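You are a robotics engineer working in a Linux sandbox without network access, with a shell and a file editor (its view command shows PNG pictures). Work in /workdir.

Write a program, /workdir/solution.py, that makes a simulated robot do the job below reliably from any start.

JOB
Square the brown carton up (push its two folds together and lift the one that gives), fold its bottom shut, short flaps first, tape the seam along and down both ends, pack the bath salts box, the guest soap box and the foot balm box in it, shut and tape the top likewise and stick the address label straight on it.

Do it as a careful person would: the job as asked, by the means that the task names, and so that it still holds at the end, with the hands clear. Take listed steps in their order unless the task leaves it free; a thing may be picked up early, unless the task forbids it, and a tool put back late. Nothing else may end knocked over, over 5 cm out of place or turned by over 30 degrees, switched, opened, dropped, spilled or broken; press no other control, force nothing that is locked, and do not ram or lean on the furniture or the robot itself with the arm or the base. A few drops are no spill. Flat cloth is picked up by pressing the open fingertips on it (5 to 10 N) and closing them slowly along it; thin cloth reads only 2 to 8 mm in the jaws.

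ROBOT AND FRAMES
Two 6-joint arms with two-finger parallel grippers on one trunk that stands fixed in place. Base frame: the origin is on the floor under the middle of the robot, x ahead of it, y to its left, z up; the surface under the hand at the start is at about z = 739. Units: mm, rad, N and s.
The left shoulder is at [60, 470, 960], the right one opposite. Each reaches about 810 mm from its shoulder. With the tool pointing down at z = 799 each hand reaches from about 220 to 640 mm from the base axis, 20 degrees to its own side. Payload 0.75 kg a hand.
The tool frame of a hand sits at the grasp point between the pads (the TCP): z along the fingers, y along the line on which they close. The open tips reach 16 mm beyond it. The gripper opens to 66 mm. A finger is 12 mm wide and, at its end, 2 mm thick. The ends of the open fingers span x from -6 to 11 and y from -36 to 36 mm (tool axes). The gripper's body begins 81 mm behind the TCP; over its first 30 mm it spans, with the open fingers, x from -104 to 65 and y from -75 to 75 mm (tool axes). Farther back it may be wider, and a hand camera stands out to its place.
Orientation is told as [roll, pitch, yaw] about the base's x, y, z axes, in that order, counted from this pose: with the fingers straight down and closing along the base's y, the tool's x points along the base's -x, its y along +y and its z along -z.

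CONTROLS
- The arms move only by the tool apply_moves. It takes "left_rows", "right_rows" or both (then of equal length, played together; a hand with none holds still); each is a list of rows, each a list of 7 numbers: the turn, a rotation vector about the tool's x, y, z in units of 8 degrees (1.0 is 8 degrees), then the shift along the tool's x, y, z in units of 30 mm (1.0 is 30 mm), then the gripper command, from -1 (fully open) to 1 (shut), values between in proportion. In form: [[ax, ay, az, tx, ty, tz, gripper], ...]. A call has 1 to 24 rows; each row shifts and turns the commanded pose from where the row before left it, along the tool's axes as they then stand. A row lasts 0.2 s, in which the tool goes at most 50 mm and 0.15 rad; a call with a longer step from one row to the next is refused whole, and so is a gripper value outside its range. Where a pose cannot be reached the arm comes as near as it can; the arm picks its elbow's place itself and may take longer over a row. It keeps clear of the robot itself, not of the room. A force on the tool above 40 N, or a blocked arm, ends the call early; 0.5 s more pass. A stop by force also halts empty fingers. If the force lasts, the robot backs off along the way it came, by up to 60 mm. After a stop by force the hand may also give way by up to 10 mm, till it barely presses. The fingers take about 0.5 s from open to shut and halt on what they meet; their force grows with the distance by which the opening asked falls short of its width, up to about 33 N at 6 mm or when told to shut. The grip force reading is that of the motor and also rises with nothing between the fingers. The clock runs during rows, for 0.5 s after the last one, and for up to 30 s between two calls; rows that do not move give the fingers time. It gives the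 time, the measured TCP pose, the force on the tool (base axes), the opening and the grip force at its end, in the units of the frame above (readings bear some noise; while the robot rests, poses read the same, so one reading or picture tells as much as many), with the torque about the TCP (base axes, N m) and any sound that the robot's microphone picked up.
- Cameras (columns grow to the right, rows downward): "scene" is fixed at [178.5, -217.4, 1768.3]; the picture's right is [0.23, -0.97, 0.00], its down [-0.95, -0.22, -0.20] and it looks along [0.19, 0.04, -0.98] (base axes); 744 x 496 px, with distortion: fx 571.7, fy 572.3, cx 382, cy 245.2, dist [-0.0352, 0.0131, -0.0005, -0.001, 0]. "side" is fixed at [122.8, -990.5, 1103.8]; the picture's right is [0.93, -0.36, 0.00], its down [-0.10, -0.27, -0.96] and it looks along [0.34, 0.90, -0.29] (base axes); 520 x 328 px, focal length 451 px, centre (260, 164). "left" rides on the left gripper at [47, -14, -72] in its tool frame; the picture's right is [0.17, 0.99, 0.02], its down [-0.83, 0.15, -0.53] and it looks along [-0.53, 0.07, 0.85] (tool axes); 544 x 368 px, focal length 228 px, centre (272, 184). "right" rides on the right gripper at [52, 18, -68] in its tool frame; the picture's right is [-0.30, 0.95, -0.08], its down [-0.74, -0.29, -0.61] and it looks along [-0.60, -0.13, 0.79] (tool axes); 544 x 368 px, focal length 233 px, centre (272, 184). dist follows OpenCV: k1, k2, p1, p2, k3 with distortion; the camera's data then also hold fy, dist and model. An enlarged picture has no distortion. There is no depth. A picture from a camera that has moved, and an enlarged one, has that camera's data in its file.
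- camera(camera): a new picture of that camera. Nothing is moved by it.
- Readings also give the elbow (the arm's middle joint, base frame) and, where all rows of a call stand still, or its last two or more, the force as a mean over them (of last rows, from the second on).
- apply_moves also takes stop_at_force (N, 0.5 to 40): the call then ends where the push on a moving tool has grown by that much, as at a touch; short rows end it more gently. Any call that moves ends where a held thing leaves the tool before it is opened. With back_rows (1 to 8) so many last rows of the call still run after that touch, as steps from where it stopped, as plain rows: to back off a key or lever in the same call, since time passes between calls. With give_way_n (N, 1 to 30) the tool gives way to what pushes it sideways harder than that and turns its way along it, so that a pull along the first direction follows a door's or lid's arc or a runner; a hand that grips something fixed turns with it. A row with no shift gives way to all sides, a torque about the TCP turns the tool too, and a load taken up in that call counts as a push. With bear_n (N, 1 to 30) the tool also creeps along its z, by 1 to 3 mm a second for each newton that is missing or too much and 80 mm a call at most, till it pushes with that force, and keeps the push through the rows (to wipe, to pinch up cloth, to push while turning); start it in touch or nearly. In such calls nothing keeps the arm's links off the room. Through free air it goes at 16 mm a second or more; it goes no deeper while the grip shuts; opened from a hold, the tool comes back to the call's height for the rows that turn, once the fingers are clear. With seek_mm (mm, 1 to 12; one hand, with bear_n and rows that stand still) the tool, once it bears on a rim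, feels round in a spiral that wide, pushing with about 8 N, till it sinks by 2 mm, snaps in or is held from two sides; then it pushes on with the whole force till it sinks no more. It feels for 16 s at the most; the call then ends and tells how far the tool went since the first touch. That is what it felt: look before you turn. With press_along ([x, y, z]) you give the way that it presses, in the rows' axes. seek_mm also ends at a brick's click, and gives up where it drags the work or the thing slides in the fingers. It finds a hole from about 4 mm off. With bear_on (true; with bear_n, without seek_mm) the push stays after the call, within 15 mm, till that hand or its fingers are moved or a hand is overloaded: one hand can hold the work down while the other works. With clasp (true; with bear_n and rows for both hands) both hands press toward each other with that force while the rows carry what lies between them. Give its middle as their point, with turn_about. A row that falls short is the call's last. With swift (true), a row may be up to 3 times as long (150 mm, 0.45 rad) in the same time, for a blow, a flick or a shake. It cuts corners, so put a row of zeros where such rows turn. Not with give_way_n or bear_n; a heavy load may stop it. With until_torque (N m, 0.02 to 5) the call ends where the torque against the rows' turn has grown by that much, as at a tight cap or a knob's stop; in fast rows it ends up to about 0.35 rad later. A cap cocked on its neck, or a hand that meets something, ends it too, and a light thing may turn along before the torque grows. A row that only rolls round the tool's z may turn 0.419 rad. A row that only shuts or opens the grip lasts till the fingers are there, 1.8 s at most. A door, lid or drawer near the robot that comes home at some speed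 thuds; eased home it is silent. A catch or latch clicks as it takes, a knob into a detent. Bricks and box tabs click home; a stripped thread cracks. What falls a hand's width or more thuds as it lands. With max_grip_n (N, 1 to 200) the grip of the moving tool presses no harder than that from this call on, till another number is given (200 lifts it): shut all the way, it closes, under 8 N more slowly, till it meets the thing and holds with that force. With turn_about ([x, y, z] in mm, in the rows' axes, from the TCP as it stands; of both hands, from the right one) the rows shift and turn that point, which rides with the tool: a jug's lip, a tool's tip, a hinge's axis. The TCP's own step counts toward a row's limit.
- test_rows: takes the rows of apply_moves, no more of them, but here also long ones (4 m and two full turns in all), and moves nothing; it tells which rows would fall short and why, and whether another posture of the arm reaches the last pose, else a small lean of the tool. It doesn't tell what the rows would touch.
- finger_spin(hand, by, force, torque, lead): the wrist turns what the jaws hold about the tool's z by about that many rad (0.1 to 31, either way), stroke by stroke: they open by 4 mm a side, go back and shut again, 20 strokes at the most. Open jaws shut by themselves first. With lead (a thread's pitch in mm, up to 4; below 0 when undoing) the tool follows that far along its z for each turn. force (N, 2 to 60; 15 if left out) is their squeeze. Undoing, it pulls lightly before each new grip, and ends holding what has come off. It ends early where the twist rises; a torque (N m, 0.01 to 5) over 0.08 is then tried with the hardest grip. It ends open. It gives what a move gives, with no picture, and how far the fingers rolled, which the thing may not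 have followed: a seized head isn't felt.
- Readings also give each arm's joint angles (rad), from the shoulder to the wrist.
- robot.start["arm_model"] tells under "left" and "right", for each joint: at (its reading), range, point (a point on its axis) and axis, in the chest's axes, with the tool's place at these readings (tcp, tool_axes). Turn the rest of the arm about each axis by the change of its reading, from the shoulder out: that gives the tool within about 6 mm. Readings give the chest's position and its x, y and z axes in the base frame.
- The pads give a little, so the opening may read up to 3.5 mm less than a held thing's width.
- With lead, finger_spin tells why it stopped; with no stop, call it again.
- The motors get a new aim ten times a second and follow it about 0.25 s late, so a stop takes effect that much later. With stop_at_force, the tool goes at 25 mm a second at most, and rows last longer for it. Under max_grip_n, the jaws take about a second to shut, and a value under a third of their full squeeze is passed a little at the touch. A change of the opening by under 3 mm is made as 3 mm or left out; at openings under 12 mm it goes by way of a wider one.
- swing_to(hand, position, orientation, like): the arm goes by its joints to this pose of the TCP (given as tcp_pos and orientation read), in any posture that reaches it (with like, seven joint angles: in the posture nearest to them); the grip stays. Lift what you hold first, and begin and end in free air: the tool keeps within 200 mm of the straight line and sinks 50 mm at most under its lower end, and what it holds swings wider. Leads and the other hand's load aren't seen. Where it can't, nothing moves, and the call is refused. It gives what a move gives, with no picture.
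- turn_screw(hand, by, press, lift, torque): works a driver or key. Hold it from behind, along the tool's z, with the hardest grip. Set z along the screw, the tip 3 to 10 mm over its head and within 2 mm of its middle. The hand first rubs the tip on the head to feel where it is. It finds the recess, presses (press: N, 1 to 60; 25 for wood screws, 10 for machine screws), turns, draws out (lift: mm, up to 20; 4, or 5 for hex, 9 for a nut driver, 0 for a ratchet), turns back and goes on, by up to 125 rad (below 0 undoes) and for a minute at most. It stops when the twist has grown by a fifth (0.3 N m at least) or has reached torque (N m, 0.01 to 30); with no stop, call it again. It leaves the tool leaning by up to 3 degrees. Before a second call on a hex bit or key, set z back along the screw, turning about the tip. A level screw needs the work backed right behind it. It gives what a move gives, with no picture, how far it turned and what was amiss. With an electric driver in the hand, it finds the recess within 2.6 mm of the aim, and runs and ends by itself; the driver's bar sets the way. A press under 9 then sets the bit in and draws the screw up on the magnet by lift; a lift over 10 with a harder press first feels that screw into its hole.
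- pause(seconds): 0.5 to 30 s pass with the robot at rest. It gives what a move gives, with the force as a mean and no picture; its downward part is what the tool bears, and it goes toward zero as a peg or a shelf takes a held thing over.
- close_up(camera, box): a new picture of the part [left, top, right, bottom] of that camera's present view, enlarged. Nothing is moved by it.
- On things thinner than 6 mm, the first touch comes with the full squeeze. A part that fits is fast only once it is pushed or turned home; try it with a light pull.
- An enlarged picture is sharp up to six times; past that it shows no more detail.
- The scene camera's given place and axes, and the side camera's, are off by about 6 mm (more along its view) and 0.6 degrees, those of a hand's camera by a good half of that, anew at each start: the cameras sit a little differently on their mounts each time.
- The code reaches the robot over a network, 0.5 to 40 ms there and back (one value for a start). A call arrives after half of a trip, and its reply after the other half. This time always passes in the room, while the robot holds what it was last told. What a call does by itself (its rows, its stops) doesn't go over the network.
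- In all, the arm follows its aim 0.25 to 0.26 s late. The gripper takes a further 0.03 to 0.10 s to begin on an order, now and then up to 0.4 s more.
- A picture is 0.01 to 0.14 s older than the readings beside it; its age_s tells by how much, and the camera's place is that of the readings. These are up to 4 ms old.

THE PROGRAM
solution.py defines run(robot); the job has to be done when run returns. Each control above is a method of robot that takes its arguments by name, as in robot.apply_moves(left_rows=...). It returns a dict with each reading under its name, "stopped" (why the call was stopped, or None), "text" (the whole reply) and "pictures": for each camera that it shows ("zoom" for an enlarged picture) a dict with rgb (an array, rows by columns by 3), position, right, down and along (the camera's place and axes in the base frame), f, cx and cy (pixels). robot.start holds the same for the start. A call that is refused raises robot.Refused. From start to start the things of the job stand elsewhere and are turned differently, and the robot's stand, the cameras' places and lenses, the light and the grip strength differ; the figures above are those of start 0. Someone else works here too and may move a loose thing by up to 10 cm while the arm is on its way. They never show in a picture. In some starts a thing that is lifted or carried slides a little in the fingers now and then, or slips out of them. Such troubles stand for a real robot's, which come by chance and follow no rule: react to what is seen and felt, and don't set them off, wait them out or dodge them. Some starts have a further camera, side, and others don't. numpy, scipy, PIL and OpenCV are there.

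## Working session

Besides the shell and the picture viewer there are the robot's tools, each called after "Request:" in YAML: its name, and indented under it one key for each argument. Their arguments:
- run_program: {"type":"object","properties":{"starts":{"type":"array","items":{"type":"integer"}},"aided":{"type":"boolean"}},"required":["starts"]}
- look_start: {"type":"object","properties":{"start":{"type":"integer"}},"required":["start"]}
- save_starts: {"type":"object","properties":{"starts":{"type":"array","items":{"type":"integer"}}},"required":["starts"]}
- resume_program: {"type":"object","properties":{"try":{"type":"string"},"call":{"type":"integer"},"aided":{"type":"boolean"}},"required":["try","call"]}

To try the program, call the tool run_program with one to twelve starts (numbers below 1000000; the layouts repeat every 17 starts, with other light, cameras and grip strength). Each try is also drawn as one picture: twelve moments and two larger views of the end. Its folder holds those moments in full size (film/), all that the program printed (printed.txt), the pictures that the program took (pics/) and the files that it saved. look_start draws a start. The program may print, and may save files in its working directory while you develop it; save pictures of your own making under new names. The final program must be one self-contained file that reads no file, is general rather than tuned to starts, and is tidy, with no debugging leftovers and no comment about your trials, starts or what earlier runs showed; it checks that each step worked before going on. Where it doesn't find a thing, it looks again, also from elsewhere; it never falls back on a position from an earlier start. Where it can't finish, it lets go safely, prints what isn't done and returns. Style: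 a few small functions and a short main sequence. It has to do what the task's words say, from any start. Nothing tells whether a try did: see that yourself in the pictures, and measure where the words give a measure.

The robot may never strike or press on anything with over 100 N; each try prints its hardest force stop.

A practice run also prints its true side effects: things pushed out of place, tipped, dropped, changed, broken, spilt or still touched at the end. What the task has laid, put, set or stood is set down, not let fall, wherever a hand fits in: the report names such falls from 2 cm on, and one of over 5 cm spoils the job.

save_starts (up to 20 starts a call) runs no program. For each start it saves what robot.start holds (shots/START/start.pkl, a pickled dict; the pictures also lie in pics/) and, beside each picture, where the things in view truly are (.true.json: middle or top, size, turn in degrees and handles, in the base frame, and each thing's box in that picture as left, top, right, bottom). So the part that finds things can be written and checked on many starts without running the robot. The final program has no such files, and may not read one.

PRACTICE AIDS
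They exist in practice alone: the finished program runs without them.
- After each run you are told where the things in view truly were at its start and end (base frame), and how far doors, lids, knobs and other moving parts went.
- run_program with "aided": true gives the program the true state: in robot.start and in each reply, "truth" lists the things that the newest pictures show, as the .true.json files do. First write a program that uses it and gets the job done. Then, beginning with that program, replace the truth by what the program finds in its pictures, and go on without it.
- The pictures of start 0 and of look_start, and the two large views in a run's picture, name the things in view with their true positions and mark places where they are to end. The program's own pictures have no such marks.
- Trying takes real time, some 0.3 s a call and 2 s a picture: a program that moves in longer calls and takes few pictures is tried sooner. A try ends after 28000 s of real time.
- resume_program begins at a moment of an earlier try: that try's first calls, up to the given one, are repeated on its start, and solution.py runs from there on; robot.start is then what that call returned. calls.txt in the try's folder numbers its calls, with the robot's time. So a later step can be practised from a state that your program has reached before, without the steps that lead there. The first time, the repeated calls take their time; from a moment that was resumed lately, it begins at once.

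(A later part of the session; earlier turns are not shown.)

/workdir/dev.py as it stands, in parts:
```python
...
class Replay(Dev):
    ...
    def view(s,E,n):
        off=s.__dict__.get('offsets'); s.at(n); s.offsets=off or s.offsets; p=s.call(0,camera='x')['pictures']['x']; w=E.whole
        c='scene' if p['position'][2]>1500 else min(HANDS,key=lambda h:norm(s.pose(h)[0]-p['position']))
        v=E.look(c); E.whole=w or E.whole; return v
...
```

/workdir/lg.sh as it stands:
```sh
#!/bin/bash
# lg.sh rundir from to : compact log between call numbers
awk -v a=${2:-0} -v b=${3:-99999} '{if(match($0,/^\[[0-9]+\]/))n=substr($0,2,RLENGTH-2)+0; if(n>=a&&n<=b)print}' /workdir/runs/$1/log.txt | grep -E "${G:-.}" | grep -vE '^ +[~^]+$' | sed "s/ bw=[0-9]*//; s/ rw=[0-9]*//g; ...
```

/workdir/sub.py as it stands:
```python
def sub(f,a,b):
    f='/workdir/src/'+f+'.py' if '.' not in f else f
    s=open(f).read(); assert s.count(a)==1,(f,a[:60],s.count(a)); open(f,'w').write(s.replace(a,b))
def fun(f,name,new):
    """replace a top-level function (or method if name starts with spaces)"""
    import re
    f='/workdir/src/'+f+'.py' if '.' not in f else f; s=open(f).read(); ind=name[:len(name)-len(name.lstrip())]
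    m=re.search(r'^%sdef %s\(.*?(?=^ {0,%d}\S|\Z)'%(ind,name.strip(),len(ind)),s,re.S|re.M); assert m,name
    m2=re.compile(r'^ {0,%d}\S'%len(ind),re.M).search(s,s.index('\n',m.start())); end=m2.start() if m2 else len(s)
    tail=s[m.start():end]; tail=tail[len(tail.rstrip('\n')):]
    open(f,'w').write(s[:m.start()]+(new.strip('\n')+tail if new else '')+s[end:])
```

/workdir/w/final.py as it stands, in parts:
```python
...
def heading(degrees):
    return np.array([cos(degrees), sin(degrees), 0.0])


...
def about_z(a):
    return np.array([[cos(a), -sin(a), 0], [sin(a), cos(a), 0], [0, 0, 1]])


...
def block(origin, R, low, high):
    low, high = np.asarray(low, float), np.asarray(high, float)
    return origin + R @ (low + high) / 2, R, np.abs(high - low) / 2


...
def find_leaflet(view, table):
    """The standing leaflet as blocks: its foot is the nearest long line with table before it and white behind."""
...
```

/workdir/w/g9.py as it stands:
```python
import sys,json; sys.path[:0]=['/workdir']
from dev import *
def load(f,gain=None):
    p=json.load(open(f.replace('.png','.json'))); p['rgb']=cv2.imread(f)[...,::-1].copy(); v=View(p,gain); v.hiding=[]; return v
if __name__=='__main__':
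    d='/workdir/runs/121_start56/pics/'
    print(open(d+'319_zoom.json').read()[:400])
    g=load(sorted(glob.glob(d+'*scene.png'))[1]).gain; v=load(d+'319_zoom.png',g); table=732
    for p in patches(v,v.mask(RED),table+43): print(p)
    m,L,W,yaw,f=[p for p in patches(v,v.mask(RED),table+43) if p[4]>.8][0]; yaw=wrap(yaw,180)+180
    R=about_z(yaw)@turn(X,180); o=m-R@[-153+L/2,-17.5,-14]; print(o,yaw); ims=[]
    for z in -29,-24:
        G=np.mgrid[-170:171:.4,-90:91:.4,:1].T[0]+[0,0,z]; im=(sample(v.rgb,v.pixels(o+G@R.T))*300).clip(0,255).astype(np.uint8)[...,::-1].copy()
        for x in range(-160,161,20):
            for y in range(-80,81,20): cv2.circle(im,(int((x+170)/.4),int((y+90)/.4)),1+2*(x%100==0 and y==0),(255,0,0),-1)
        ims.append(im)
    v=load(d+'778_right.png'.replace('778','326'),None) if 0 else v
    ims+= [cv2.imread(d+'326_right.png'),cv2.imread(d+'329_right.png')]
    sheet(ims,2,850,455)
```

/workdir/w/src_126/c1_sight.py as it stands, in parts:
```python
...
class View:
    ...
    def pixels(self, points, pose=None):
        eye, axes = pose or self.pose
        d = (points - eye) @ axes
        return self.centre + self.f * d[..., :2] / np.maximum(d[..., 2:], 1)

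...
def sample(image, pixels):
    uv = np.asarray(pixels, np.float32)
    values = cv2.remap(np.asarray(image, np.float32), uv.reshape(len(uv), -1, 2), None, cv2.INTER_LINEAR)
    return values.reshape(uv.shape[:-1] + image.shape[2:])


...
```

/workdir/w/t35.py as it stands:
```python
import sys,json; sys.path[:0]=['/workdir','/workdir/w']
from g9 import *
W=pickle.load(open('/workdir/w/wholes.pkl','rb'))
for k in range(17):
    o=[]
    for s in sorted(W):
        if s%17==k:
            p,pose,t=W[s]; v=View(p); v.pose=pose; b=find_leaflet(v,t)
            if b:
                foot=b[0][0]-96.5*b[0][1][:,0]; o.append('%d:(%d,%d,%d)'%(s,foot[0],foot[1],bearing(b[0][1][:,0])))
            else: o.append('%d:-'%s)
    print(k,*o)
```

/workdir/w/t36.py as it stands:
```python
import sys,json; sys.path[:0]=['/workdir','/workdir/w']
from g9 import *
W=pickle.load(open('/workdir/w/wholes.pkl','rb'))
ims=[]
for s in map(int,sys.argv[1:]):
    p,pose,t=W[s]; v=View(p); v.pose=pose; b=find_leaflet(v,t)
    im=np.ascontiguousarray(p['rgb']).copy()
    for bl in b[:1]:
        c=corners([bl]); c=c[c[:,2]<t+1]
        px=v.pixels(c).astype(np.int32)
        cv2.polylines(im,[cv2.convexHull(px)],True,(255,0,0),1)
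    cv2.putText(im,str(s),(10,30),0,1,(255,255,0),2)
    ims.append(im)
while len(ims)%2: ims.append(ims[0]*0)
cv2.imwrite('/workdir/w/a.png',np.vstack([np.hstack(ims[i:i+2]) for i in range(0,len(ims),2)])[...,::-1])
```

View /workdir/w/a.png

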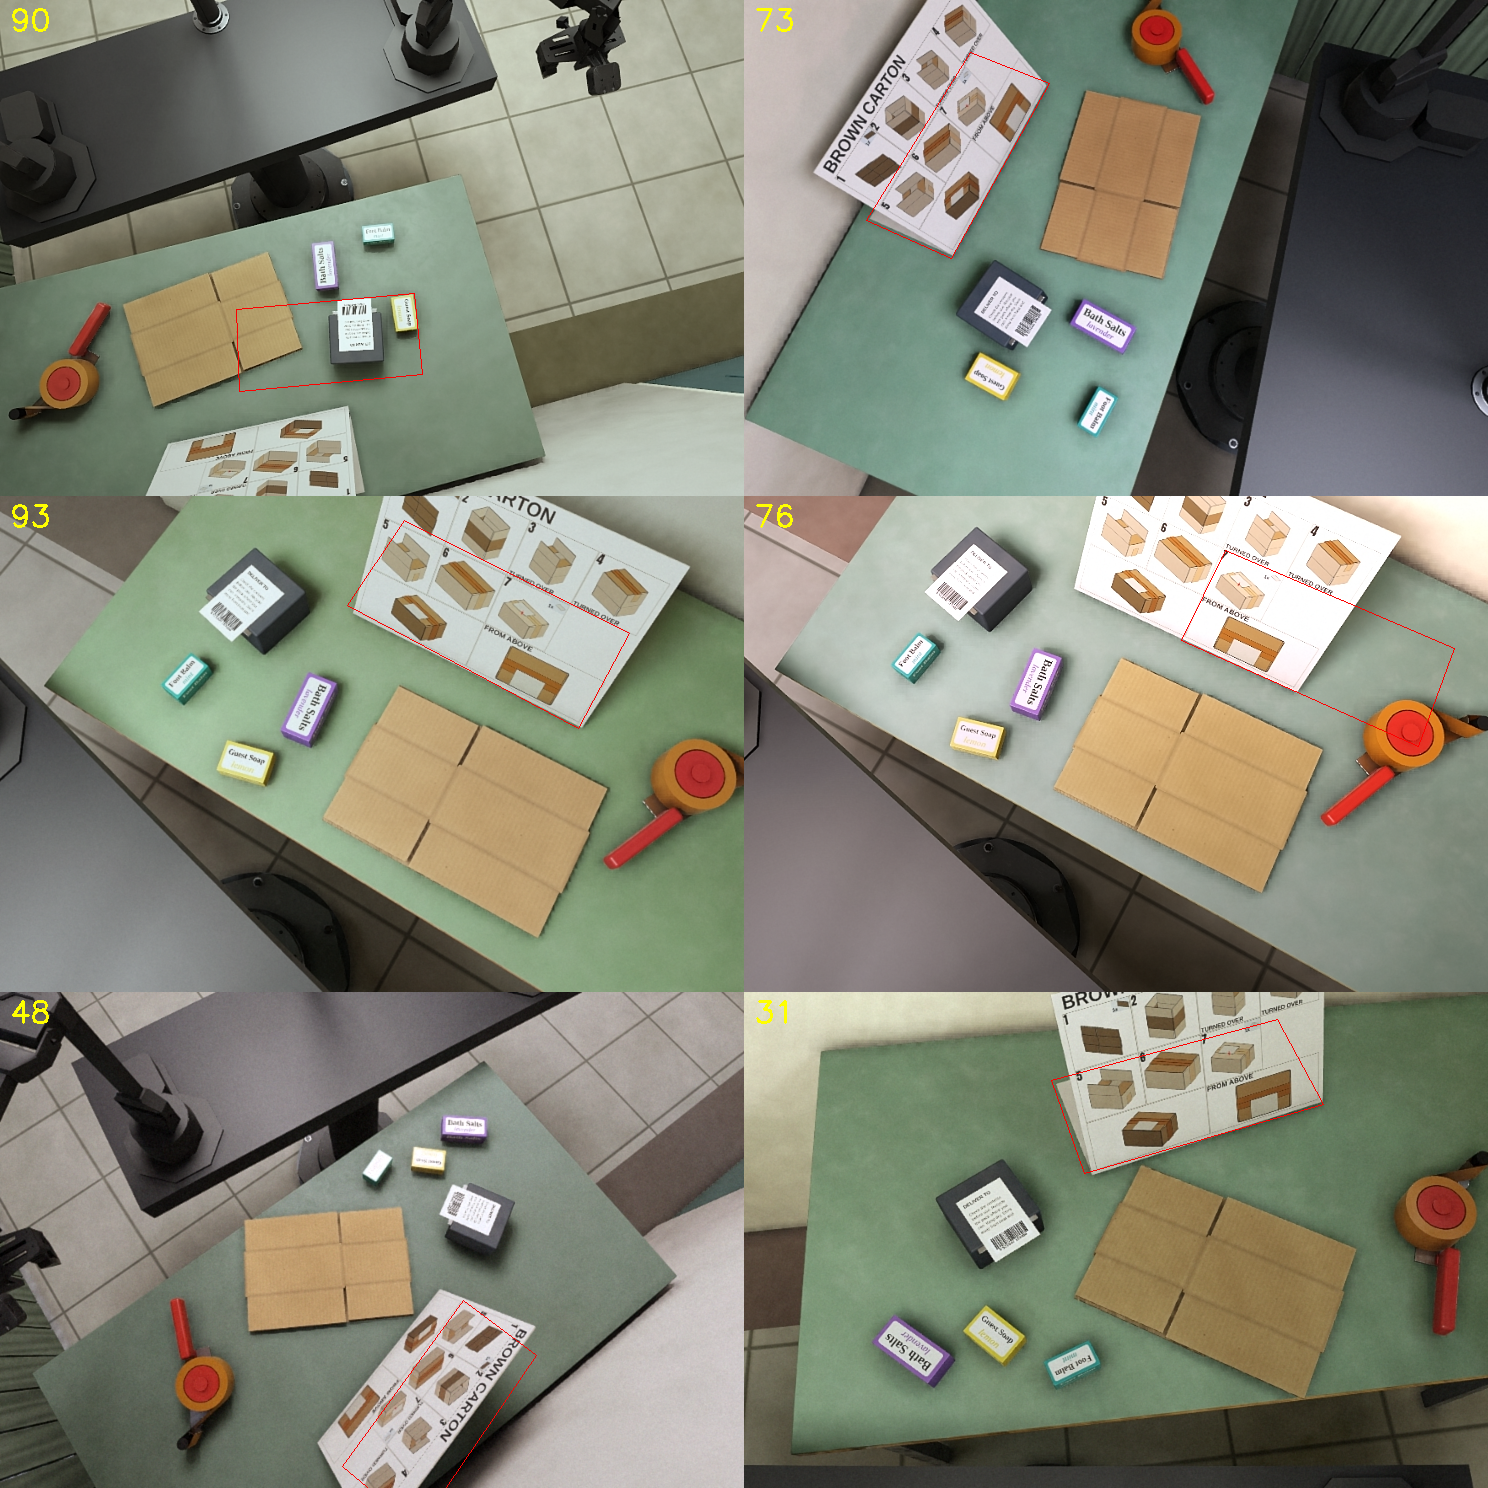

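```bash
cd /workdir && export OMP_NUM_THREADS=1 && python3 - <<'E'
from sub import *
fun('c3_find','find_leaflet','''def find_leaflet(view, table):
    """The standing leaflet as blocks: its foot is the nearest long line behind which all is paler than before it."""
    paleness, rated = view.rgb.min(-1), []
    for yaw in range(-36, 37, 2):
        grid = np.mgrid[540:900:4, -900:500:10, table:table + 1].T[0] @ about_z(yaw).T
        farther, before, behind = (sample(paleness, view.pixels(grid + d * heading(yaw))) for d in (-20, -6, 6))
        step = (behind > 1.15 * np.maximum(before, farther)) * 1.0
        score = ndimage.uniform_filter1d(step, 42, axis=0, mode="constant") - np.arange(grid.shape[1]) / 200
        rated.append((score.max(), grid.reshape(-1, 3)[score.argmax()], about_z(yaw)))
    score, *foot = max(rated, key=lambda r: r[0])
    find_leaflet.dbg = score  # DEV
    return [block(*foot, [d, -215, 0], [193 - d, 215, 2.76 * (d + 32)]) for d in (0, 32, 64) if score > 0.2]
''')
E
sed -i "s/bearing(b\[0\]\[1\]\[:,0\])))/bearing(b[0][1][:,0]))+'%.2f'%find_leaflet.dbg)/" w/t35.py; time python3 w/t35.py; grep -n "def sample" -A8 src/c1_sight.py
```

```text
0 17:(663,-258,10)0.92 34:(666,-258,10)0.91 51:(659,-259,10)0.92 68:(666,-258,10)0.91 85:(668,-267,10)0.91
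1 18:(711,-195,2)0.80 35:(707,-195,2)0.80 52:(702,-185,2)0.80 69:(711,-195,2)0.80 86:(707,-195,2)0.80
2 19:(661,-279,-10)0.80 36:(463,-315,-24)0.82 53:(478,-322,-24)0.80 70:(663,-269,-10)0.80 87:(666,-285,-8)0.80
3 20:(745,-164,14)0.82 37:(742,-165,14)0.82 54:(757,-161,14)0.80 71:(742,-165,14)0.82 88:(745,-164,14)0.82
4 21:(663,-263,-2)0.83 38:(662,-273,-2)0.83 55:(647,-262,-2)0.85 72:(651,-262,-2)0.85 89:(662,-273,-2)0.83
5 22:(746,-205,-8)0.72 39:(750,-206,-8)0.71 56:(762,-208,-8)0.70 73:(641,-267,2)0.74 90:(746,-205,-8)0.72
6 23:(772,-134,-4)0.70 40:(773,-141,-6)0.70 57:(779,-162,-6)0.69 74:(772,-151,-6)0.70 91:(773,-141,-6)0.70
7 24:(730,-226,10)0.82 41:(734,-225,10)0.82 58:(738,-221,12)0.83 75:(718,-228,10)0.84 92:(736,-231,12)0.83
8 25:(682,5,14)0.84 42:(679,4,14)0.85 59:(675,3,14)0.78 76:(696,18,14)0.82 93:(679,4,14)0.85
9 26:(678,-322,-10)0.77 43:(686,-324,-10)0.76 60:(680,-327,-8)0.78 77:(666,-346,-8)0.79
10 27:(688,-334,-2)0.80 44:(688,-334,-2)0.80 61:(704,-350,0)0.80 78:(680,-333,-2)0.81
11 28:(635,-411,-16)0.77 45:(635,-411,-16)0.77 62:(628,-419,-16)0.78 79:(646,-414,-16)0.76
12 29:(768,-100,0)0.72 46:(768,-100,0)0.72 63:(772,-110,0)0.71 80:(764,-110,0)0.72
13 30:(728,-253,-14)0.72 47:(725,-263,-14)0.72 64:(728,-253,-14)0.72 81:(738,-245,-14)0.71
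14 31:(710,-337,20)0.98 48:(703,-329,20)0.99 65:(703,-329,20)0.99 82:(718,-313,20)0.96
15 32:(654,-238,-20)0.80 49:(654,-238,-20)0.80 66:(660,-234,-22)0.80 83:(669,-243,-20)0.79
16 33:(708,-124,-2)0.79 50:(715,-135,-2)0.78 67:(711,-134,-2)0.78 84:(711,-134,-2)0.78
52:def sample(image, pixels):
53-    uv = np.asarray(pixels, np.float32)
54-    values = cv2.remap(np.asarray(image, np.float32), uv.reshape(len(uv), -1, 2), None, cv2.INTER_LINEAR)
55-    return values.reshape(uv.shape[:-1] + image.shape[2:])
56-
57-
58-def depths(blocks, eye, points):
59-    """How far beyond each point its ray from the eye first meets a block."""
60-    if not blocks:
real	0m8.177s
user	0m7.888s
sys	0m0.476s
```

```bash
cd /workdir && export OMP_NUM_THREADS=1 && python3 - <<'E'
from sub import *
fun('c3_find','find_leaflet','''def find_leaflet(view, table):
    """The standing leaflet as blocks: its foot is the nearest long line with more red and more blue behind it than before it."""
    rated = []
    for yaw in range(-36, 37, 2):
        grid = np.mgrid[540:900:4, -900:500:10, table:table + 1].T[0] @ about_z(yaw).T
        nearer, before, behind = (sample(view.rgb[..., ::2], view.pixels(grid + d * heading(yaw))) for d in (-20, -6, 6))
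        paler = 1.0 * (behind > 1.15 * np.maximum(before, nearer)).all(-1)
        score = ndimage.uniform_filter1d(paler, 42, axis=0, mode="constant") - np.arange(grid.shape[1]) / 200
        rated.append((score.max(), grid.reshape(-1, 3)[score.argmax()], about_z(yaw)))
    score, *foot = max(rated, key=lambda r: r[0])
    find_leaflet.dbg = score  # DEV
    return [block(*foot, [d, -215, 0], [193 - d, 215, 2.76 * (d + 32)]) for d in (0, 32, 64) if score > 0.2]
''')
E
time python3 w/t35.py; python3 w/t36.py 90 73 93 76 48 36
```

```text
0 17:(663,-258,10)0.92 34:(666,-258,10)0.91 51:(657,-249,10)0.92 68:(666,-258,10)0.91 85:(666,-258,10)0.91
1 18:(711,-195,2)0.80 35:(707,-195,2)0.80 52:(702,-185,2)0.80 69:(711,-195,2)0.80 86:(706,-185,2)0.80
2 19:(661,-279,-10)0.80 36:(663,-269,-10)0.80 53:(682,-287,-8)0.78 70:(663,-269,-10)0.80 87:(666,-285,-8)0.80
3 20:(745,-164,14)0.82 37:(742,-165,14)0.82 54:(757,-161,14)0.80 71:(742,-165,14)0.82 88:(745,-164,14)0.82
4 21:(666,-273,-2)0.83 38:(662,-273,-2)0.83 55:(647,-262,-2)0.85 72:(659,-263,-2)0.84 89:(662,-273,-2)0.83
5 22:(746,-205,-8)0.72 39:(750,-206,-8)0.71 56:(762,-208,-8)0.70 73:(754,-207,-8)0.71 90:(746,-205,-8)0.72
6 23:(772,-134,-4)0.70 40:(773,-141,-6)0.70 57:(779,-162,-6)0.69 74:(772,-151,-6)0.70 91:(773,-141,-6)0.70
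7 24:(730,-226,10)0.82 41:(734,-225,10)0.82 58:(738,-221,12)0.83 75:(718,-228,10)0.84 92:(736,-231,12)0.83
8 25:(682,5,14)0.84 42:(679,4,14)0.85 59:(675,3,14)0.74 76:(696,18,14)0.82 93:(679,4,14)0.85
9 26:(682,-323,-10)0.77 43:(686,-324,-10)0.76 60:(680,-327,-8)0.78 77:(662,-340,-10)0.79
10 27:(688,-334,-2)0.80 44:(688,-334,-2)0.80 61:(704,-350,0)0.80 78:(680,-333,-2)0.81
11 28:(635,-411,-16)0.77 45:(635,-411,-16)0.77 62:(628,-419,-16)0.78 79:(646,-414,-16)0.76
12 29:(768,-100,0)0.72 46:(768,-100,0)0.72 63:(772,-110,0)0.71 80:(768,-110,0)0.72
13 30:(728,-253,-14)0.72 47:(725,-263,-14)0.72 64:(732,-254,-14)0.71 81:(738,-245,-14)0.71
14 31:(706,-328,20)0.98 48:(703,-329,20)0.94 65:(703,-328,18)0.96 82:(722,-311,20)0.96
15 32:(654,-238,-20)0.80 49:(650,-247,-20)0.78 66:(660,-234,-22)0.80 83:(669,-243,-20)0.79
16 33:(711,-134,-2)0.78 50:(715,-135,-2)0.78 67:(711,-134,-2)0.78 84:(711,-134,-2)0.78
real	0m18.338s
user	0m18.056s
sys	0m0.484s
```

```bash
cd /workdir && cat src/i_tape.py
```

```text
# ---------------------------------------------------------------- taping

ORIGIN = np.zeros(3), np.eye(3)
HANDLE, NOSE, DROOP = np.array([-46, -18, -3]), np.array([154, -51, -29]), 42
END, TOP = LONG / 2 + CARD + 12, HALF_HEIGHT[0] + CARD + 12


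def gun_grasp(gun, tilt, twist=0, roll=180):
    return gun[0] + gun[1] @ HANDLE, gun[1] @ leaning(heading(twist), tilt, roll)


USUAL_HOLD = shifted(gun_grasp(ORIGIN, DROOP + 7), [-9, 0, -7])  # it sags a little once it hangs free


def gun_lift(gun, tilt, twist, roll, slid):
    """The hand's path from above the handle on; the gun turns in a light grip while its nose rests on the table.

    The farther it has slid in the fingers, the steeper it hangs."""
    grasp = shifted(gun_grasp(gun, tilt, twist, roll), -slid * gun[1][:, 0])
    path = [shifted(grasp, -70 * grasp[1][:, 2]), grasp]
    for t, lift in (0.33, 0), (0.67, 0), (1, 0), (1, 90 - 0.7 * slid):
        lean = tilt + t * ((0 if slid > 50 else min(tilt, 6)) - tilt)
        place = gun[0] + gun[1] @ (NOSE + about_y(t * (DROOP + slid / 2 - lean)) @ (HANDLE - slid * X - NOSE)) + lift * Z
        beyond = max(0, norm((place - SHOULDER["right"])[:2]) - 560 + lift / 3 + slid)
        path.append((place - t * beyond * outward("right", place), gun_grasp(gun, lean, twist, roll)[1]))
    return path


def plan_lift(cell, gun, slid=0, roll=180):
    def margins(path):
        yield from cell.margins("right", path, cell.obstacles("gun", "trunk"))
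        yield gap(hand_blocks("right", path[1]), TRUNK) - 18

    return best((gun_lift(gun, tilt, twist, roll, slid) for tilt in (0, 10, 20, 28, 36, -12, -24, -36, -48) for twist in (0, 7, -7, 14, -14)),
                margins, 8, "grasp the tape gun")


def lift_gun(cell, path):
    """Take the gun up from where the hand waits over it. Tells whether it came along."""
    cell.arrive(right=path[1], speed=80)
    cell.jaws(right=0, force=12, rest=5)
    cell.gun_hold, cell.solids["gun"] = USUAL_HOLD, []
    if cell.move(right=path[2:-1], speed=80) and cell.jaws(right=0) and cell.move(right=path[-1]) and 18 < cell.width("right") < 26:
        cell.push["right"] = 4.3 * Z
        return True
    cell.jaws(right=66)
    cell.move(right=path[-1])
    return False


def put_hanging_gun(cell, slid):
    """Lay the gun down that hangs by the end of its handle."""
    way = outward("right", cell.gun_home[0] - 40 * Y)
    put_gun(cell, (np.r_[SHOULDER["right"][:2], cell.gun_home[0][2]] + 420 * way, about_z(bearing(way))), slid)


def right_gun(cell):
    """Tip a fallen gun over if it stands on edge; lift it off its wrong side till it hangs plumb."""
    middle, R = cell.gun
    if R[2, 2] > -0.5:
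        path = [eased("right", tips_at(middle + R @ (ROLL + side * Z) + up * Z, DOWN)) for side, up in ((65, 110), (65, 32), (-45, 32), (-45, 110))]
        cell.reach(right=path, right_width=0, height=1000)
        cell.move(right=path[1:], speed=60)
    else:
        path = plan_lift(cell, (middle + R @ (2 * HANDLE * Y), R @ turn(X, 180)), 85, roll=0)
        cell.reach(right=path, right_width=66, height=1000)
        if lift_gun(cell, path):
            put_hanging_gun(cell, 85)


def pick_gun(cell):
    at_home = cell.gun is cell.gun_home
    for again in range(8):
        at_home = at_home and bool(cell.solids["gun"])
        if again or not cell.solids["gun"]:
            cell.park("right")
            cell.see_gun()
            cell.gun_home = cell.gun if at_home else cell.gun_home
        if cell.gun[1][2, 2] < 0.5:
            cell.say("gun fell", cell.gun[0], cell.gun[1][2], bearing(cell.gun[1][:, 0]))  # DEV
            right_gun(cell)
            continue
        before, path = cell.gun, plan_lift(cell, cell.gun)
        cell.reach(right=path, right_width=66, height=1000)
        seen = refind_gun(cell.eyes.look("right"), cell.gun)
        cell.say("gun", seen and (before[1].T @ (seen[0] - before[0]), rotvec(seen[1] @ before[1].T)[2]), refind_gun.dbg[1] * 100)  # DEV
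        if (seen or again % 2) and lift_gun(cell, [carried(pose, before, seen or before) for pose in path]):
            return
    raise Failed("the tape gun could not be picked up")


def put_gun(cell, place, slid=6):
    """Lay the gun down, nose first."""
    path = plan_lift(cell, place, slid)[::-1]
    cell.reach(right=path, height=min(1080, cell.aim["right"][0][2] + 60))
    cell.arrive(right=shifted(path[1], 10 * Z), within=4)
    cell.push["right"] = 0 * Z
    cell.move(right=path[1:-1], speed=60)
    cell.jaws(right=66)
    cell.move(right=path[-1])
    cell.gun, cell.solids["gun"] = place, gun_blocks(place)


@persistent
def move_gun(cell, place):
    pick_gun(cell)
    put_gun(cell, place)
    cell.park()


def return_gun(cell):
    """See to it that the gun lies where it was found."""
    for _ in range(4):
        cell.see_gun()
        cell.say("gun lies", cell.gun_home[1].T @ (cell.gun[0] - cell.gun_home[0]), rotvec(cell.gun[1] @ cell.gun_home[1].T)[2])  # DEV
        if norm(cell.gun[0] - cell.gun_home[0]) < 32 and norm(rotvec(cell.gun[1] @ cell.gun_home[1].T)) < 18:
            return
        move_gun(cell, cell.gun_home)
    raise Failed("the tape gun does not lie in its place")


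def clear_gun(cell, needed):
    """Lay the gun aside for the time being, if it lies where room is needed."""
    def margins(place):
        yield gap(gun_blocks(place), needed) - 10
        yield gap(gun_blocks(place), cell.obstacles("gun")) - 10
        yield norm((place[0] + place[1] @ HANDLE - SHOULDER["right"])[:2]) - 250
        yield 620 - norm((place[0] + place[1] @ HANDLE - SHOULDER["right"])[:2])

    if gap(cell.solids["gun"], needed) < 5:
        shifts = sorted(itertools.product(range(-60, 61, 20), range(0, -221, -20), [0]), key=norm)
        move_gun(cell, best((shifted(cell.gun_home, by) for by in shifts), margins, 15, "lay the tape gun aside"))


def gun_at(carton, along, height, lean, aside=0):
    """The upright gun with its roller at a place by the seam; the lean is positive with the handle ahead."""
    bend = max(lean, 0) / 14  # leaning ahead, it bends the wrist aside
    R = about_z(carton.yaw) @ about_y(-lean) @ turn(X, bend) @ np.column_stack([-Z, X, -Y])
    return carton.at(along, aside + 2 * bend, height) - R @ ROLLER, R


def holding(cell, gun):
    """The pose of the right hand that brings the gun in it into a pose."""
    return carried(cell.gun_hold, ORIGIN, gun)


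def see_held_gun(cell):
    """How the gun sits in the fingers; None if that is far from how it was gripped."""
    hand, before = cell.pose("right"), cell.gun_hold
    extent = corners(gun_blocks(carried(ORIGIN, before, hand)))
    view = cell.eyes.look("scene", np.r_[extent + [40, 40, 0], extent - [40, 40, 0]])

    def hold(x):
        return before[0] + x[:3], turn(x[3:], 1) @ before[1]

    x, seen = max((fit_gun(view, lambda x: carried(ORIGIN, hold(x), hand), [0, 0, 0, 0, droop, 0], [5, 1.5, 4, 1, 8, 1])
                   for droop in (0, -8, 8)), key=lambda result: result[1])
    cell.say("hold", x, seen * 100)  # DEV
    return hold(x) if seen > 0.3 and x[0] > -18 and abs(x[4]) < 15 else None


def roller_path(cell, steps):
    return [holding(cell, gun_at(cell.carton, *step)) for step in steps]


READY = [(END + 22, TOP, -25), (END + 22, 30, -36)]
DABS = [(END - overlap, height + rise, -44) for height in (10, 29, 48) for overlap, rise in ((-2, 6), (30, 0))]
UP_AND_OVER = [(END - 20, 60, -46), (END - 16, TOP + 6, -46), (END - 15, TOP + 18, -38), (94, TOP + 10, -20),
               (92, TOP - 15, -12, -9), (40, TOP - 15, 0, -10)]
ALONG = [(-20, TOP - 15, 12, -10), (-70, TOP - 15, 22, -8)]
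OVER = [(-108, TOP - 15, 40, -5), (-END - 4, TOP - 8, 54, -3), (-END - 12, TOP - 8, 56, -3), (-END - 4, 40, 61, -3)]
DOWNWARD = [(-END - 4, 44), (-END + 24, 45), (-END + 28, 34), (-END + 29, 24), (-END + 30, 14)]


def steady_pose(carton):
    """The left hand on the far flap, beside the gun's way."""
    return tips_at(carton.at(0, 52, HALF_HEIGHT[0] + CARD), leaning(heading(carton.yaw - 42), 64))


def roll(cell, steps, speed=50):
    """Run the roller through places by the seam. Tells what was heard."""
    cell.sounds.clear()
    cell.trace = lambda i: [(np.array(steps[i]), cell.carton.axes.T @ (T[0] + T[1] @ ROLLER - tcarton(cell)[0]), cell.carton.axes.T @ rotvec(T[1] @ gun_at(cell.carton, *steps[i])[1].T), "M", 10 * cell.carton.axes[:, 1] @ cell.now["right_moment"], steps[i][0] - roller_place(cell)[0]) for T in [tgun(cell)]][0]  # DEV
    if not cell.move(right=roller_path(cell, steps), speed=speed):
        raise Mishap("the tape gun was stopped on its way")
    return cell.sounds


def roller_place(cell):
    gun = carried(ORIGIN, cell.gun_hold, cell.pose("right"))
    return cell.carton.axes.T @ (gun[0] + gun[1] @ ROLLER - cell.carton.middle)


def feel_top(cell):
    """Correct the height of the gun in the fingers while its roller stands on the carton."""
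    cell.say("felt", roller_place(cell) - TOP * Z)  # DEV
    cell.gun_hold = shifted(cell.gun_hold, (roller_place(cell)[2] - TOP) * carried(ORIGIN, cell.gun_hold, cell.pose("right"))[1][2])


def lift_left_hand(cell):
    if cell.push["left"].any():
        cell.bear("left", 0)
        cell.shift(40 * Z)
        cell.grip["left"] = 1
        cell.move(shifted(steady_pose(cell.carton), 40 * Z + 130 * heading(cell.carton.yaw + 135)))


def tape_up_and_along(cell):
    """Dab a strip onto the right end wall and draw it along the seam."""
    roll(cell, DABS + UP_AND_OVER)
    lift_left_hand(cell)
    feel_top(cell)
    roll(cell, ALONG)


def steady_carton(cell):
    steady = steady_pose(cell.carton)
    steady = shifted(steady, max(0, stretch("left", steady) - 584) * (cell.carton.axes @ [-1, 0.3, 0]))
    cell.move(shifted(steady, 25 * Z))
    cell.settle(shifted(steady, 25 * Z), within=4)
    cell.move(cell.leading("left", shifted(steady, -2 * Z)), speed=60)
    cell.bear("left", 11)


def flattest(cell, along, height, aside):
    """A step with the gun as flat as there is room for; the flatter it lies, the less its push pries the jaws open."""
    steps = [(along, height, lean, aside) for lean in range(74, 59, -2)]
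    return next((step for step, pose in zip(steps, roller_path(cell, steps))
                 if gap(hand_blocks("right", pose), TRUNK) > 18 and stretch("right", pose) < 562), steps[-1])


def tape_down_and_cut(cell):
    """Roll the strip down the left end wall, twice over, and tip the gun till its blade cuts."""
    roll(cell, OVER)
    if roller_place(cell)[2] > 45:  # it still hangs on the edge
        roll(cell, [(-END - 24, TOP, 52), (-END - 16, 40, 58), OVER[-1]])
    roll(cell, [flattest(cell, *step, aside) for aside in (-10, 3) for step in DOWNWARD])
    for lean in 46, 40, 34:
        if "snap" in roll(cell, [(*DOWNWARD[-1], lean)]):
            break


def withdraw_gun(cell):
    along, _, height = np.clip(roller_place(cell) * [1.35, 1, 1], -150, 150)
    roll(cell, [(along, height + 6, -along / 4.5), (along, TOP + 40, -along / 5)])
    lift_left_hand(cell)
    cell.park("left")
    roll(cell, [(x, TOP + 50, -x / 10) for x in (max(along, 0), 90)], 150)
    if not cell.holds_gun():
        raise Mishap("the tape gun slipped out of the fingers")
    put_gun(cell, cell.gun_home if cell.carton.flaps[4] else cell.gun)


def fetch_gun(cell):
    pick_gun(cell)
    cell.reach(right=roller_path(cell, READY + UP_AND_OVER + ALONG + OVER), height=1080)
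    cell.gun_hold = see_held_gun(cell)
    if not cell.gun_hold:
        put_hanging_gun(cell, 76)
        raise Mishap("the tape gun slid in the fingers")


def tape_seam(cell):
    """Fetch the gun, tape the seam that the left hand holds shut, and lay the gun down again."""
    fetch_gun(cell)
    cell.bear("left", 14)  # any stop of an arm has taken the load off
    with contextlib.suppress(Mishap):
        tape_up_and_along(cell)
        steady_carton(cell)
        tape_down_and_cut(cell)
    withdraw_gun(cell)


def tape_shows(view, carton, places):
    """For places (along, height) on the tape's way, whether they are of another tint than the card beside them, or gleam."""
    rgb = sample(view.rgb, view.pixels(np.array([[carton.at(x, y, z) for y in (-11, -6, 6, 11, -48, -40, 40, 48)] for x, z in places])))
    tape, card = np.median(rgb[:, :4], axis=1) + 0.01, np.sort(rgb[:, 4:], axis=1)[:, 2] + 0.01  # a dark finger may hide one side
    tint, gleam = tape[:, 2] / tape[:, 0] - card[:, 2] / card[:, 0], tape[:, 0] - card[:, 0]
    tape_shows.dbg, tape_shows.gleam = 100 * tint, 100 * gleam  # DEV
    return (np.abs(tint) > 0.08) | (gleam > np.where(np.array(places)[:, 1] > 50, 0.03, 0.07))


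def is_taped(cell):
    """Look whether the tape runs along the seam and down both ends."""
    cell.park()
    carton = see_standing(cell)
    shown = [tape_shows(cell.eyes.around(carton.middle, 170), carton, [(x, TOP - 14) for x in range(-100, 101, 10)]).mean()]
    cell.say("tape", tape_shows.dbg.round())  # DEV
    cell.reach(eased("left", tips_at(carton.at(-185, 0, 90), leaning(heading(carton.yaw - 15), 33))),
               eased("right", tips_at(carton.at(165, 0, 92), leaning(-carton.axes[:, 0], 27))), left_width=66, right_width=66, height=1000)
    for hand, end in ("left", -1), ("right", 1):
        shown.append(tape_shows(cell.eyes.look(hand), carton, [(end * (END - 12), z) for z in range(23, 44, 5)]).mean())
        cell.say("tape", tape_shows.dbg.round())  # DEV
    cell.park()
    cell.say("shown", shown)  # DEV
    return min(shown) > 0.8
```

```bash
cd /workdir && export OMP_NUM_THREADS=1 && ./lg.sh runs/127_start91 245 300 | sed 's/np.float64//g' | cut -c1-220 | head -90; ls runs/127_start91/p*.pkl | tail -8; cat w/vv.py
```

```text
runs/127_start91/p0238.pkl
runs/127_start91/p0239.pkl
runs/127_start91/p0245.pkl
runs/127_start91/p0248.pkl
runs/127_start91/p0260.pkl
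runs/127_start91/p0278.pkl
runs/127_start91/p0285.pkl
runs/127_start91/p0286.pkl
import sys; sys.path[:0]=['/workdir']
from dev import *
ims=[]
for a in sys.argv[1:]:
    d,n=a.split(':'); ims.append(draw(getview(Replay(d.replace('_','_start')),int(n)),[])); cv2.putText(ims[-1],a,(5,25),0,0.9,(0,0,255),2)
sheet(ims,min(len(ims),int(os.environ.get('C',3))),int(os.environ.get('W',400)))awk: fatal: cannot open file `/workdir/runs/runs/127_start91/log.txt' for reading: No such file or directory
```

```bash
cd /workdir && cat src/b_arms.py; sed -n '/^def seal/,$p' src/h_flaps.py; cat src/m_main.py
```

```text
# ---------------------------------------------------------------- moving

DOWN = np.diag([-1.0, 1, -1])
STIFFNESS = np.array([43, 265, 227, 60, 37, 10.4])
SENSE = {"left": np.array([-1, 1, 1, -1, 1, -1]), "right": np.ones(6)}


class Arms:
    """Moves the two hands and keeps the books on what they were last told."""

    def __init__(self, robot):
        self.robot, self.now, self.sounds = robot, robot.start, []
        self.grip, self.push = {h: -1.0 for h in HANDS}, {h: 0 * Z for h in HANDS}
        self.offsets = {h: np.zeros(6) for h in HANDS}
        self.aim, self.sent, self.rising, self.unsure = {}, {}, {}, set()
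        self.take_stock(*HANDS)

    def call(self, control, **arguments):
        reply = getattr(self.robot, control)(**arguments)
        if "left_tcp_pos" in reply:
            self.now = reply
        self.sounds += re.findall(r"rip|snap|thud", " ".join(re.findall(r"heard.*", reply["text"])))
        return reply

    def take_stock(self, *hands):
        for hand in hands:
            self.aim[hand], self.rising[hand] = self.pose(hand), 0
            self.sent[hand] = self.reading(hand) if self.push[hand][2] < 0 else self.as_read(hand, [self.aim[hand]])[0]
        self.unsure.update(hands)

    def reading(self, hand):
        R = Rotation.from_euler("xyz", self.now[hand + "_orientation"]).as_matrix()
        return np.array(self.now[hand + "_tcp_pos"]), R @ DOWN

    def joints(self, hand):
        q = np.degrees(self.now[hand + "_joint angles"])[[0, 1, 3, 4, 5, 6]]
        return q * SENSE[hand] + self.offsets[hand]

    def pose(self, hand):
        return nudged(hand, self.reading(hand), self.joints(hand) - self.offsets[hand], self.offsets[hand])

    def tips(self, hand):
        return tips_of(self.pose(hand))

    def width(self, hand):
        return self.now[hand + "_grip_width"]

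    def as_read(self, hand, way):
        """What the arm has to be told in order to go truly through these poses."""
        joints, told = [self.joints(hand)], []
        for pose in [self.aim[hand]] + way:
            joints.append(joints[-1] if (q := nearest(hand, pose, joints[-1])) is None else q)
        for pose, before, q in zip(way, joints[1:], joints[2:]):
            self.rising[hand] = np.clip(self.rising[hand] + (before - q) / 0.15, 0, 1)
            lead = friction_lead(hand, q, self.rising[hand], self.push[hand][2]) + force_lead(hand, q, self.push[hand])
            told.append(nudged(hand, pose, q, lead - self.offsets[hand]))
        return told

    def play(self, ways, **options):
        """Send lists of poses, a row for each. Tells whether all of them were run."""
        count = max(map(len, ways.values()))
        told = {h: [self.sent[h]] + self.as_read(h, w + w[-1:] * (count - len(w))) for h, w in ways.items()}
        parts = [max(row_count(w[i], w[i + 1], 49, 8.5) for w in told.values()) for i in range(count)]
        told = {h: w[:1] + [between(a, b, (k + 1) / n) for a, b, n in zip(w, w[1:], parts) for k in range(n)]
                for h, w in told.items()}
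        for i in range(0, sum(parts), 24):
            rows = {h + "_rows": [np.r_[rotvec(a[1].T @ b[1]) / 8, a[1].T @ (b[0] - a[0]) / 30, self.grip[h]].tolist()
                                  for a, b in zip(w[i:i + 24], w[i + 1:])] for h, w in told.items()}
            reply = self.call("apply_moves", **rows, **options)
            short = re.search(r"(left|right) hand out of reach.*?row (\d+)", reply["text"])
            self.sent.update({h: w[i + int(short[2]) if short else min(i + 24, sum(parts))] for h, w in told.items()})
            if reply["stopped"] or short:
                self.aim.update({h: self.pose(h) for h in ways})
                self.take_stock(*(HANDS if reply["stopped"] else [short[1]]))
                if (lost := re.search(r"(left|right) hand.{0,20} left the tool", reply["text"])) and self.grip[lost[1]] == 1:
                    raise Mishap("a thing slipped out of the fingers")
                return False
        self.aim.update({h: w[-1] for h, w in ways.items()})
        if "bear_n" in options:
            self.take_stock(*ways)
        return True

    def move(self, left=None, right=None, speed=150, rest=0, **options):
        """Take one hand or both in straight lines through a pose or a list of poses."""
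        paths = as_paths(left, right)
        ways = {h: [self.aim[h]] for h in paths}
        for i in range(max(map(len, paths.values()))):
            legs = {h: (ways[h][-1], p[min(i, len(p) - 1)]) for h, p in paths.items()}
            n = max(row_count(a, b, speed / 5, min(8, speed / 15)) for a, b in legs.values())
            for h, (a, b) in legs.items():
                ways[h] += [between(a, b, k / n) for k in range(1, n + 1)]
        return self.play({h: w[1:] + w[-1:] * rest for h, w in ways.items()}, **options)

    def shift(self, left=None, right=None, **options):
        return self.move(**{h: shifted(self.aim[h], by) for h, by in zip(HANDS, (left, right))
                            if by is not None}, **options)

    def settle(self, left=None, right=None, within=2.0, pressing=np.zeros(3), tries=4, **options):
        """Aim past what the soft joints leave undone till the hands are as wanted, but for the way they press."""
        goals = {h: p[0] for h, p in as_paths(left, right).items()}
        for _ in range(tries):
            lags = {h: (np.eye(3) - np.outer(pressing, pressing)) @ (p - self.pose(h)[0]) for h, (p, _) in goals.items()}
            fixes = {h: (self.aim[h][0] + lag * min(1, 25 / norm(lag)), goals[h][1] @ self.pose(h)[1].T @ self.aim[h][1])
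                     for h, lag in lags.items() if norm(lag) > within}
            if not fixes or not self.move(**fixes, **options):
                break

    def arrive(self, left=None, right=None, within=2.0, **options):
        """Move, and settle on the last poses."""
        if not self.move(left, right, **options):
            raise Mishap("an arm was stopped on its way")
        self.settle(**{h: path[-1] for h, path in as_paths(left, right).items()}, within=within)

    def leading(self, hand, pose):
        """A pose plus the lead by which the aim now runs ahead of the hand."""
        p, R = self.pose(hand)
        return pose[0] + self.aim[hand][0] - p, self.aim[hand][1] @ R.T @ pose[1]

    def track(self, left=None, right=None, speed=100):
        """Follow paths under load, pose by pose, making up for what the joints give."""
        paths = as_paths(left, right)
        return all(self.move(**{h: self.leading(h, pose) for h, pose in zip(paths, poses)}, speed=speed)
                   for poses in zip(*paths.values()))

    def bear(self, hand, force):
        """Press straight down where the hand touches, or with 0 stop doing so."""
        before = self.push[hand]
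        for share in 0.5, 1:
            self.push[hand] = before + share * (-force * Z - before)
            self.play({hand: [self.aim[hand]] * 2})

    def jaws(self, rest=3, force=200, **widths):
        self.grip.update({h: 1 - w / 33 for h, w in widths.items()})
        return self.play({h: [self.aim[h]] * (1 + rest) for h in widths}, max_grip_n=force)

    def swing_to(self, hand, q):
        """Go by the joints to a posture close by; this also settles any doubt about the arm's aim."""
        (p, R), = self.as_read(hand, [forward(hand, q)])
        with contextlib.suppress(self.robot.Refused):
            reply = self.call("swing_to", hand=hand, position=p.tolist(), orientation=Rotation.from_matrix(R @ DOWN).as_euler("xyz").tolist(),
                              like=np.insert(np.radians(q - self.offsets[hand]) * SENSE[hand], 2, 0).tolist())
            self.aim[hand], self.sent[hand] = forward(hand, q), (p, R)
            self.unsure.discard(hand)
            self.take_stock(*HANDS * bool(reply["stopped"]))

    def reach(self, left=None, right=None, height=1060, **widths):
        """Go through free air to where paths begin, in postures that suit the whole paths."""
        self.grip.update({h[:-6]: 1 - w / 33 for h, w in widths.items()})
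        goals = {h: best_posture(h, path) for h, path in as_paths(left, right).items()}
        if min(room for _, room in goals.values()) < 0:
            raise Failed("a place is out of reach")

        def way(hand):
            return swing(hand, self.joints(hand), goals[hand][0], height, self.push[hand].any())

        for _ in range(3):
            if self.play({h: [forward(h, q) for q in way(h) + [goals[h][0]] * 2] for h in goals}):
                for hand in self.unsure & set(goals):
                    self.swing_to(hand, goals[hand][0])
                return
            for hand in goals:
                if abs(self.joints(hand)[4]) < 12:  # rows can't steer a straight wrist
                    self.swing_to(hand, next(q for q in way(hand) if abs(q[4]) >= min(20, abs(goals[hand][0][4]))))
        raise Mishap("an arm was stopped on its way")


def friction_lead(hand, q, rising, load):
    """Degrees by which the joints' aims have to run ahead, by what they bear and the way that each last turned."""
    elbow = 60 * cos(q[1]) + 300 * sin(q[1])
    levers = elbow + 300 * sin(q[1] + q[2]) + (forward(hand, q)[0] - SHOULDER[hand]) @ heading(q[0]) / 2
    strain = np.array([1, (levers + elbow) / 1000, (levers - 1.5 * elbow) / 450, 1, 1, 1])
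    return (strain * ([0.12, -0.35, 0.05, 0.1, 0.12, 0.1] - rising * [0.24, 1.65, 0.7, 0.2, 0.4, 0.2])
            - load * rising * [0, 0.1, 0, 0, 0, 0])


def force_lead(hand, q, force):
    """Degrees by which the soft joints' aims have to run ahead for the hand to exert a force."""
    levers = np.array([forward(hand, q + e)[0] - forward(hand, q - e)[0] for e in np.eye(6) / 2]) if force.any() else np.zeros((6, 3))
    return np.degrees(np.degrees(levers) @ force / 1000 / STIFFNESS)


def swing(hand, q, goal, height, loaded):
    """Postures that lead up, across and down from one to another, turning the wrist while high."""
    far, pace = (460, 0.5) if loaded else (500, 1)
    way, ends = [q], [forward(hand, q)[0], forward(hand, goal)[0]]
    high = [SHOULDER[hand] + outward(hand, p) * np.clip(norm((p - SHOULDER[hand])[:2]), 330, far)
            + Z * (max(height, p[2]) - SHOULDER[hand][2]) for p in ends]
    for point, wrist in (high[0], q[3:]), (high[1], goal[3:]), (ends[1], goal[3:]):
        p, w = forward(hand, q)[0], q[3:].copy()
        steps = np.linspace(0, 1, int(max(norm(point - p) / 10, np.abs(wrist - w).sum() / 3)) + 2)[1:]
        steerable = np.cumsum((np.abs(w[1] + steps * (wrist[1] - w[1])) > 20) + 0.001)
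        for t, twist in zip(steps, steerable / steerable[-1]):
            q = place_with_wrist(hand, np.r_[q[:3], w + [twist, t, t] * (wrist - w)], p + t * (point - p))
            way.append(q)
    return thinned(hand, way + [goal], pace)


def as_paths(left, right):
    return {h: [p] if isinstance(p, tuple) else list(p) for h, p in zip(HANDS, (left, right)) if p is not None}


def thinned(hand, way, pace):
    """As few postures of a fine path as a row's limits allow."""
    kept = way[:1]
    for q, ahead in zip(way, way[1:]):
        if row_count(forward(hand, kept[-1]), forward(hand, ahead), 46 * pace, 8 * pace) > 1 or np.abs(ahead - kept[-1]).max() > 14 * pace:
            kept.append(q)
    return kept[1:] + way[-1:]


def row_count(a, b, step, angle):
    return int(max(norm(b[0] - a[0]) / step, norm(rotvec(a[1].T @ b[1])) / angle)) + 1



# ---------------------------------------------------------------- the job

@persistent
def shut_and_tape(cell):
    hold_shut(cell)
    tape_seam(cell)
    if not is_taped(cell):
        raise Mishap("the tape does not cover the seam and both ends")


def seal(cell):
    fold_flaps(cell)
    shut_and_tape(cell)


def run(robot):
    cell = Cell(robot)
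    steps = [(survey, "finding the things"), (square_up, "squaring the carton up"), (seal, "shutting and taping the bottom"),
             (turn_over, "turning the carton over"), (pack, "packing the boxes"), (seal, "shutting and taping the top"),
             (stick_label, "sticking the label on"), (return_gun, "putting the tape gun back")]
    try:
        while steps:
            steps[0][0](cell)
            cell.park()
            del steps[0]
    except (Failed, robot.Refused) as reason:
        with contextlib.suppress(Failed, robot.Refused):
            let_go(cell)
        print(f"Stopped because {reason}. Not done: {', '.join(what for _, what in steps)}.")
```

```bash
cd /workdir && export OMP_NUM_THREADS=1 && ./lg.sh 127_start91 245 300 | sed 's/np.float64//g' | cut -c1-250 | head -70; C=2 W=600 python3 w/vv.py 127_91:260 127_91:278 127_91:285 127_91:286; sed -n '/^def hold_shut/,$p' src/h_flaps.py
```

```text
[245] seen [408 -165 -50 88 90 90 90 90] [72] [405 -172 873] btf=2
[245] seen [408 -165 -50 89 74 85 67 91] [72] [405 -172 873] btf=2
[245] held [-1 -4 0] btf=2
[248] gun (array([-7 5 0]) (7179556992551495)) [88]
[260] hold [3 -0 3 0 5 -0] 75
[263] thud' 'stopped in row 8 (right hand): the held thing left the tool; the commanded pose is now the measured one
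[271] MISHAP shut_and_tape dev.Mishap: the tape gun slipped out of the fingers ['shut_and_tape' 'tape_seam' 'withdraw_gun']
[278] seen [404 -164 -51 88 53 90 54 90] [75] [400 -171 873] | [338 -216 873 -53 90]
[278] seen [404 -164 -51 88 90 90 90 90] [70] [400 -171 873]
[285] seen [399 -157 -52 82 90 90 90 90] [59] [400 -170 873] btf=2
[285] seen [403 -163 -52 88 74 90 68 90] [71] [400 -170 873] btf=2
[285] held [-0 -4 0] btf=2
[286] gun fell [692 -599 776] [0 0 -1] -162
[286] ain.py" line 8 in shut_and_tape
 tape_seam(cell)
 File "/workdir/src/i_tape.py" line 267 in tape_seam
 fetch_gun(cell)
 File "/workdir/src/i_tape.py" line 257 in fetch_gun
 pick_gun(cell)
 File "/workdir/src/i_tape.py" line 83 in pick_gun
 right_gun(cell)
 File "/workdir/src/i_tape.py" line 67 in right_gun
 path = plan_lift(cell (middle + R @ (2 * HANDLE * Y) R @ turn(X 180)) 85 roll=0)
 File "/workdir/src/i_tape.py" line 36 in plan_lift
 return best((gun_lift(gun tilt twist roll slid) for tilt in (0 10 20 28 36 -12 -24 -36 -48) for twist in (0 7 -7 14 -14)),
 margins 8 "grasp the tape gun")
 File "/workdir/src/e_cell.py" line 22 in best
 raise NoRoom(f"there is no room to {what}")
dev.NoRoom: there is no room to grasp the tape gun
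[286] END t 572 real 662
def hold_shut(cell):
    """The folded long flaps spring back to form a roof; hold that down with the open left hand."""
    keep_in_place(cell, (FRONT, 53), (BACK, 53))
    path = [shifted(hold_pose(cell.carton), height * Z) for height in (90, 55, -2)]
    cell.reach(path, left_width=66, height=1020)
    cell.arrive(path[1])
    cell.move(path[2], speed=50)
    cell.bear("left", 14)
    off = see_standing(cell, *((side, 90) for side in range(4))).axes.T @ (cell.tips("left") - tips_of(hold_pose(cell.carton)))
    cell.angles("held", off)  # DEV
    if (np.abs(off) > [20, 15, 7]).any() or not in_place(cell, 1.6):
        raise Mishap("the long flaps would not shut")


def fold_short_flaps(cell):
    for side in LEFT, RIGHT:
        if cell.carton.flaps[side] < 12:
            bend_flap(cell, side, 45)
        if cell.carton.flaps[side] < 12:
            spread_long_flaps(cell)
            raise Mishap("a short flap would not bend")
    if min(cell.carton.flaps[LEFT], cell.carton.flaps[RIGHT]) < 45:
        push_short_flaps(cell)
    for side in LEFT, RIGHT:
        if cell.carton.flaps[side] >= 45:
            crease(cell, side)
    if min(cell.carton.flaps[LEFT], cell.carton.flaps[RIGHT]) < 75:
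        raise Mishap("the short flaps would not stay down")


@persistent
def fold_flaps(cell):
    """Fold the four upper flaps, the short ones first."""
    if keep_in_place(cell).flaps[FRONT] < 6:
        fold_short_flaps(cell)
    for side in FRONT, BACK:
        if cell.carton.flaps[side] < 44:
            fold_long_flap(cell, side)
            if keep_in_place(cell, (side, 53)).flaps[side] < 44:
                raise Mishap("a long flap would not fold")
```

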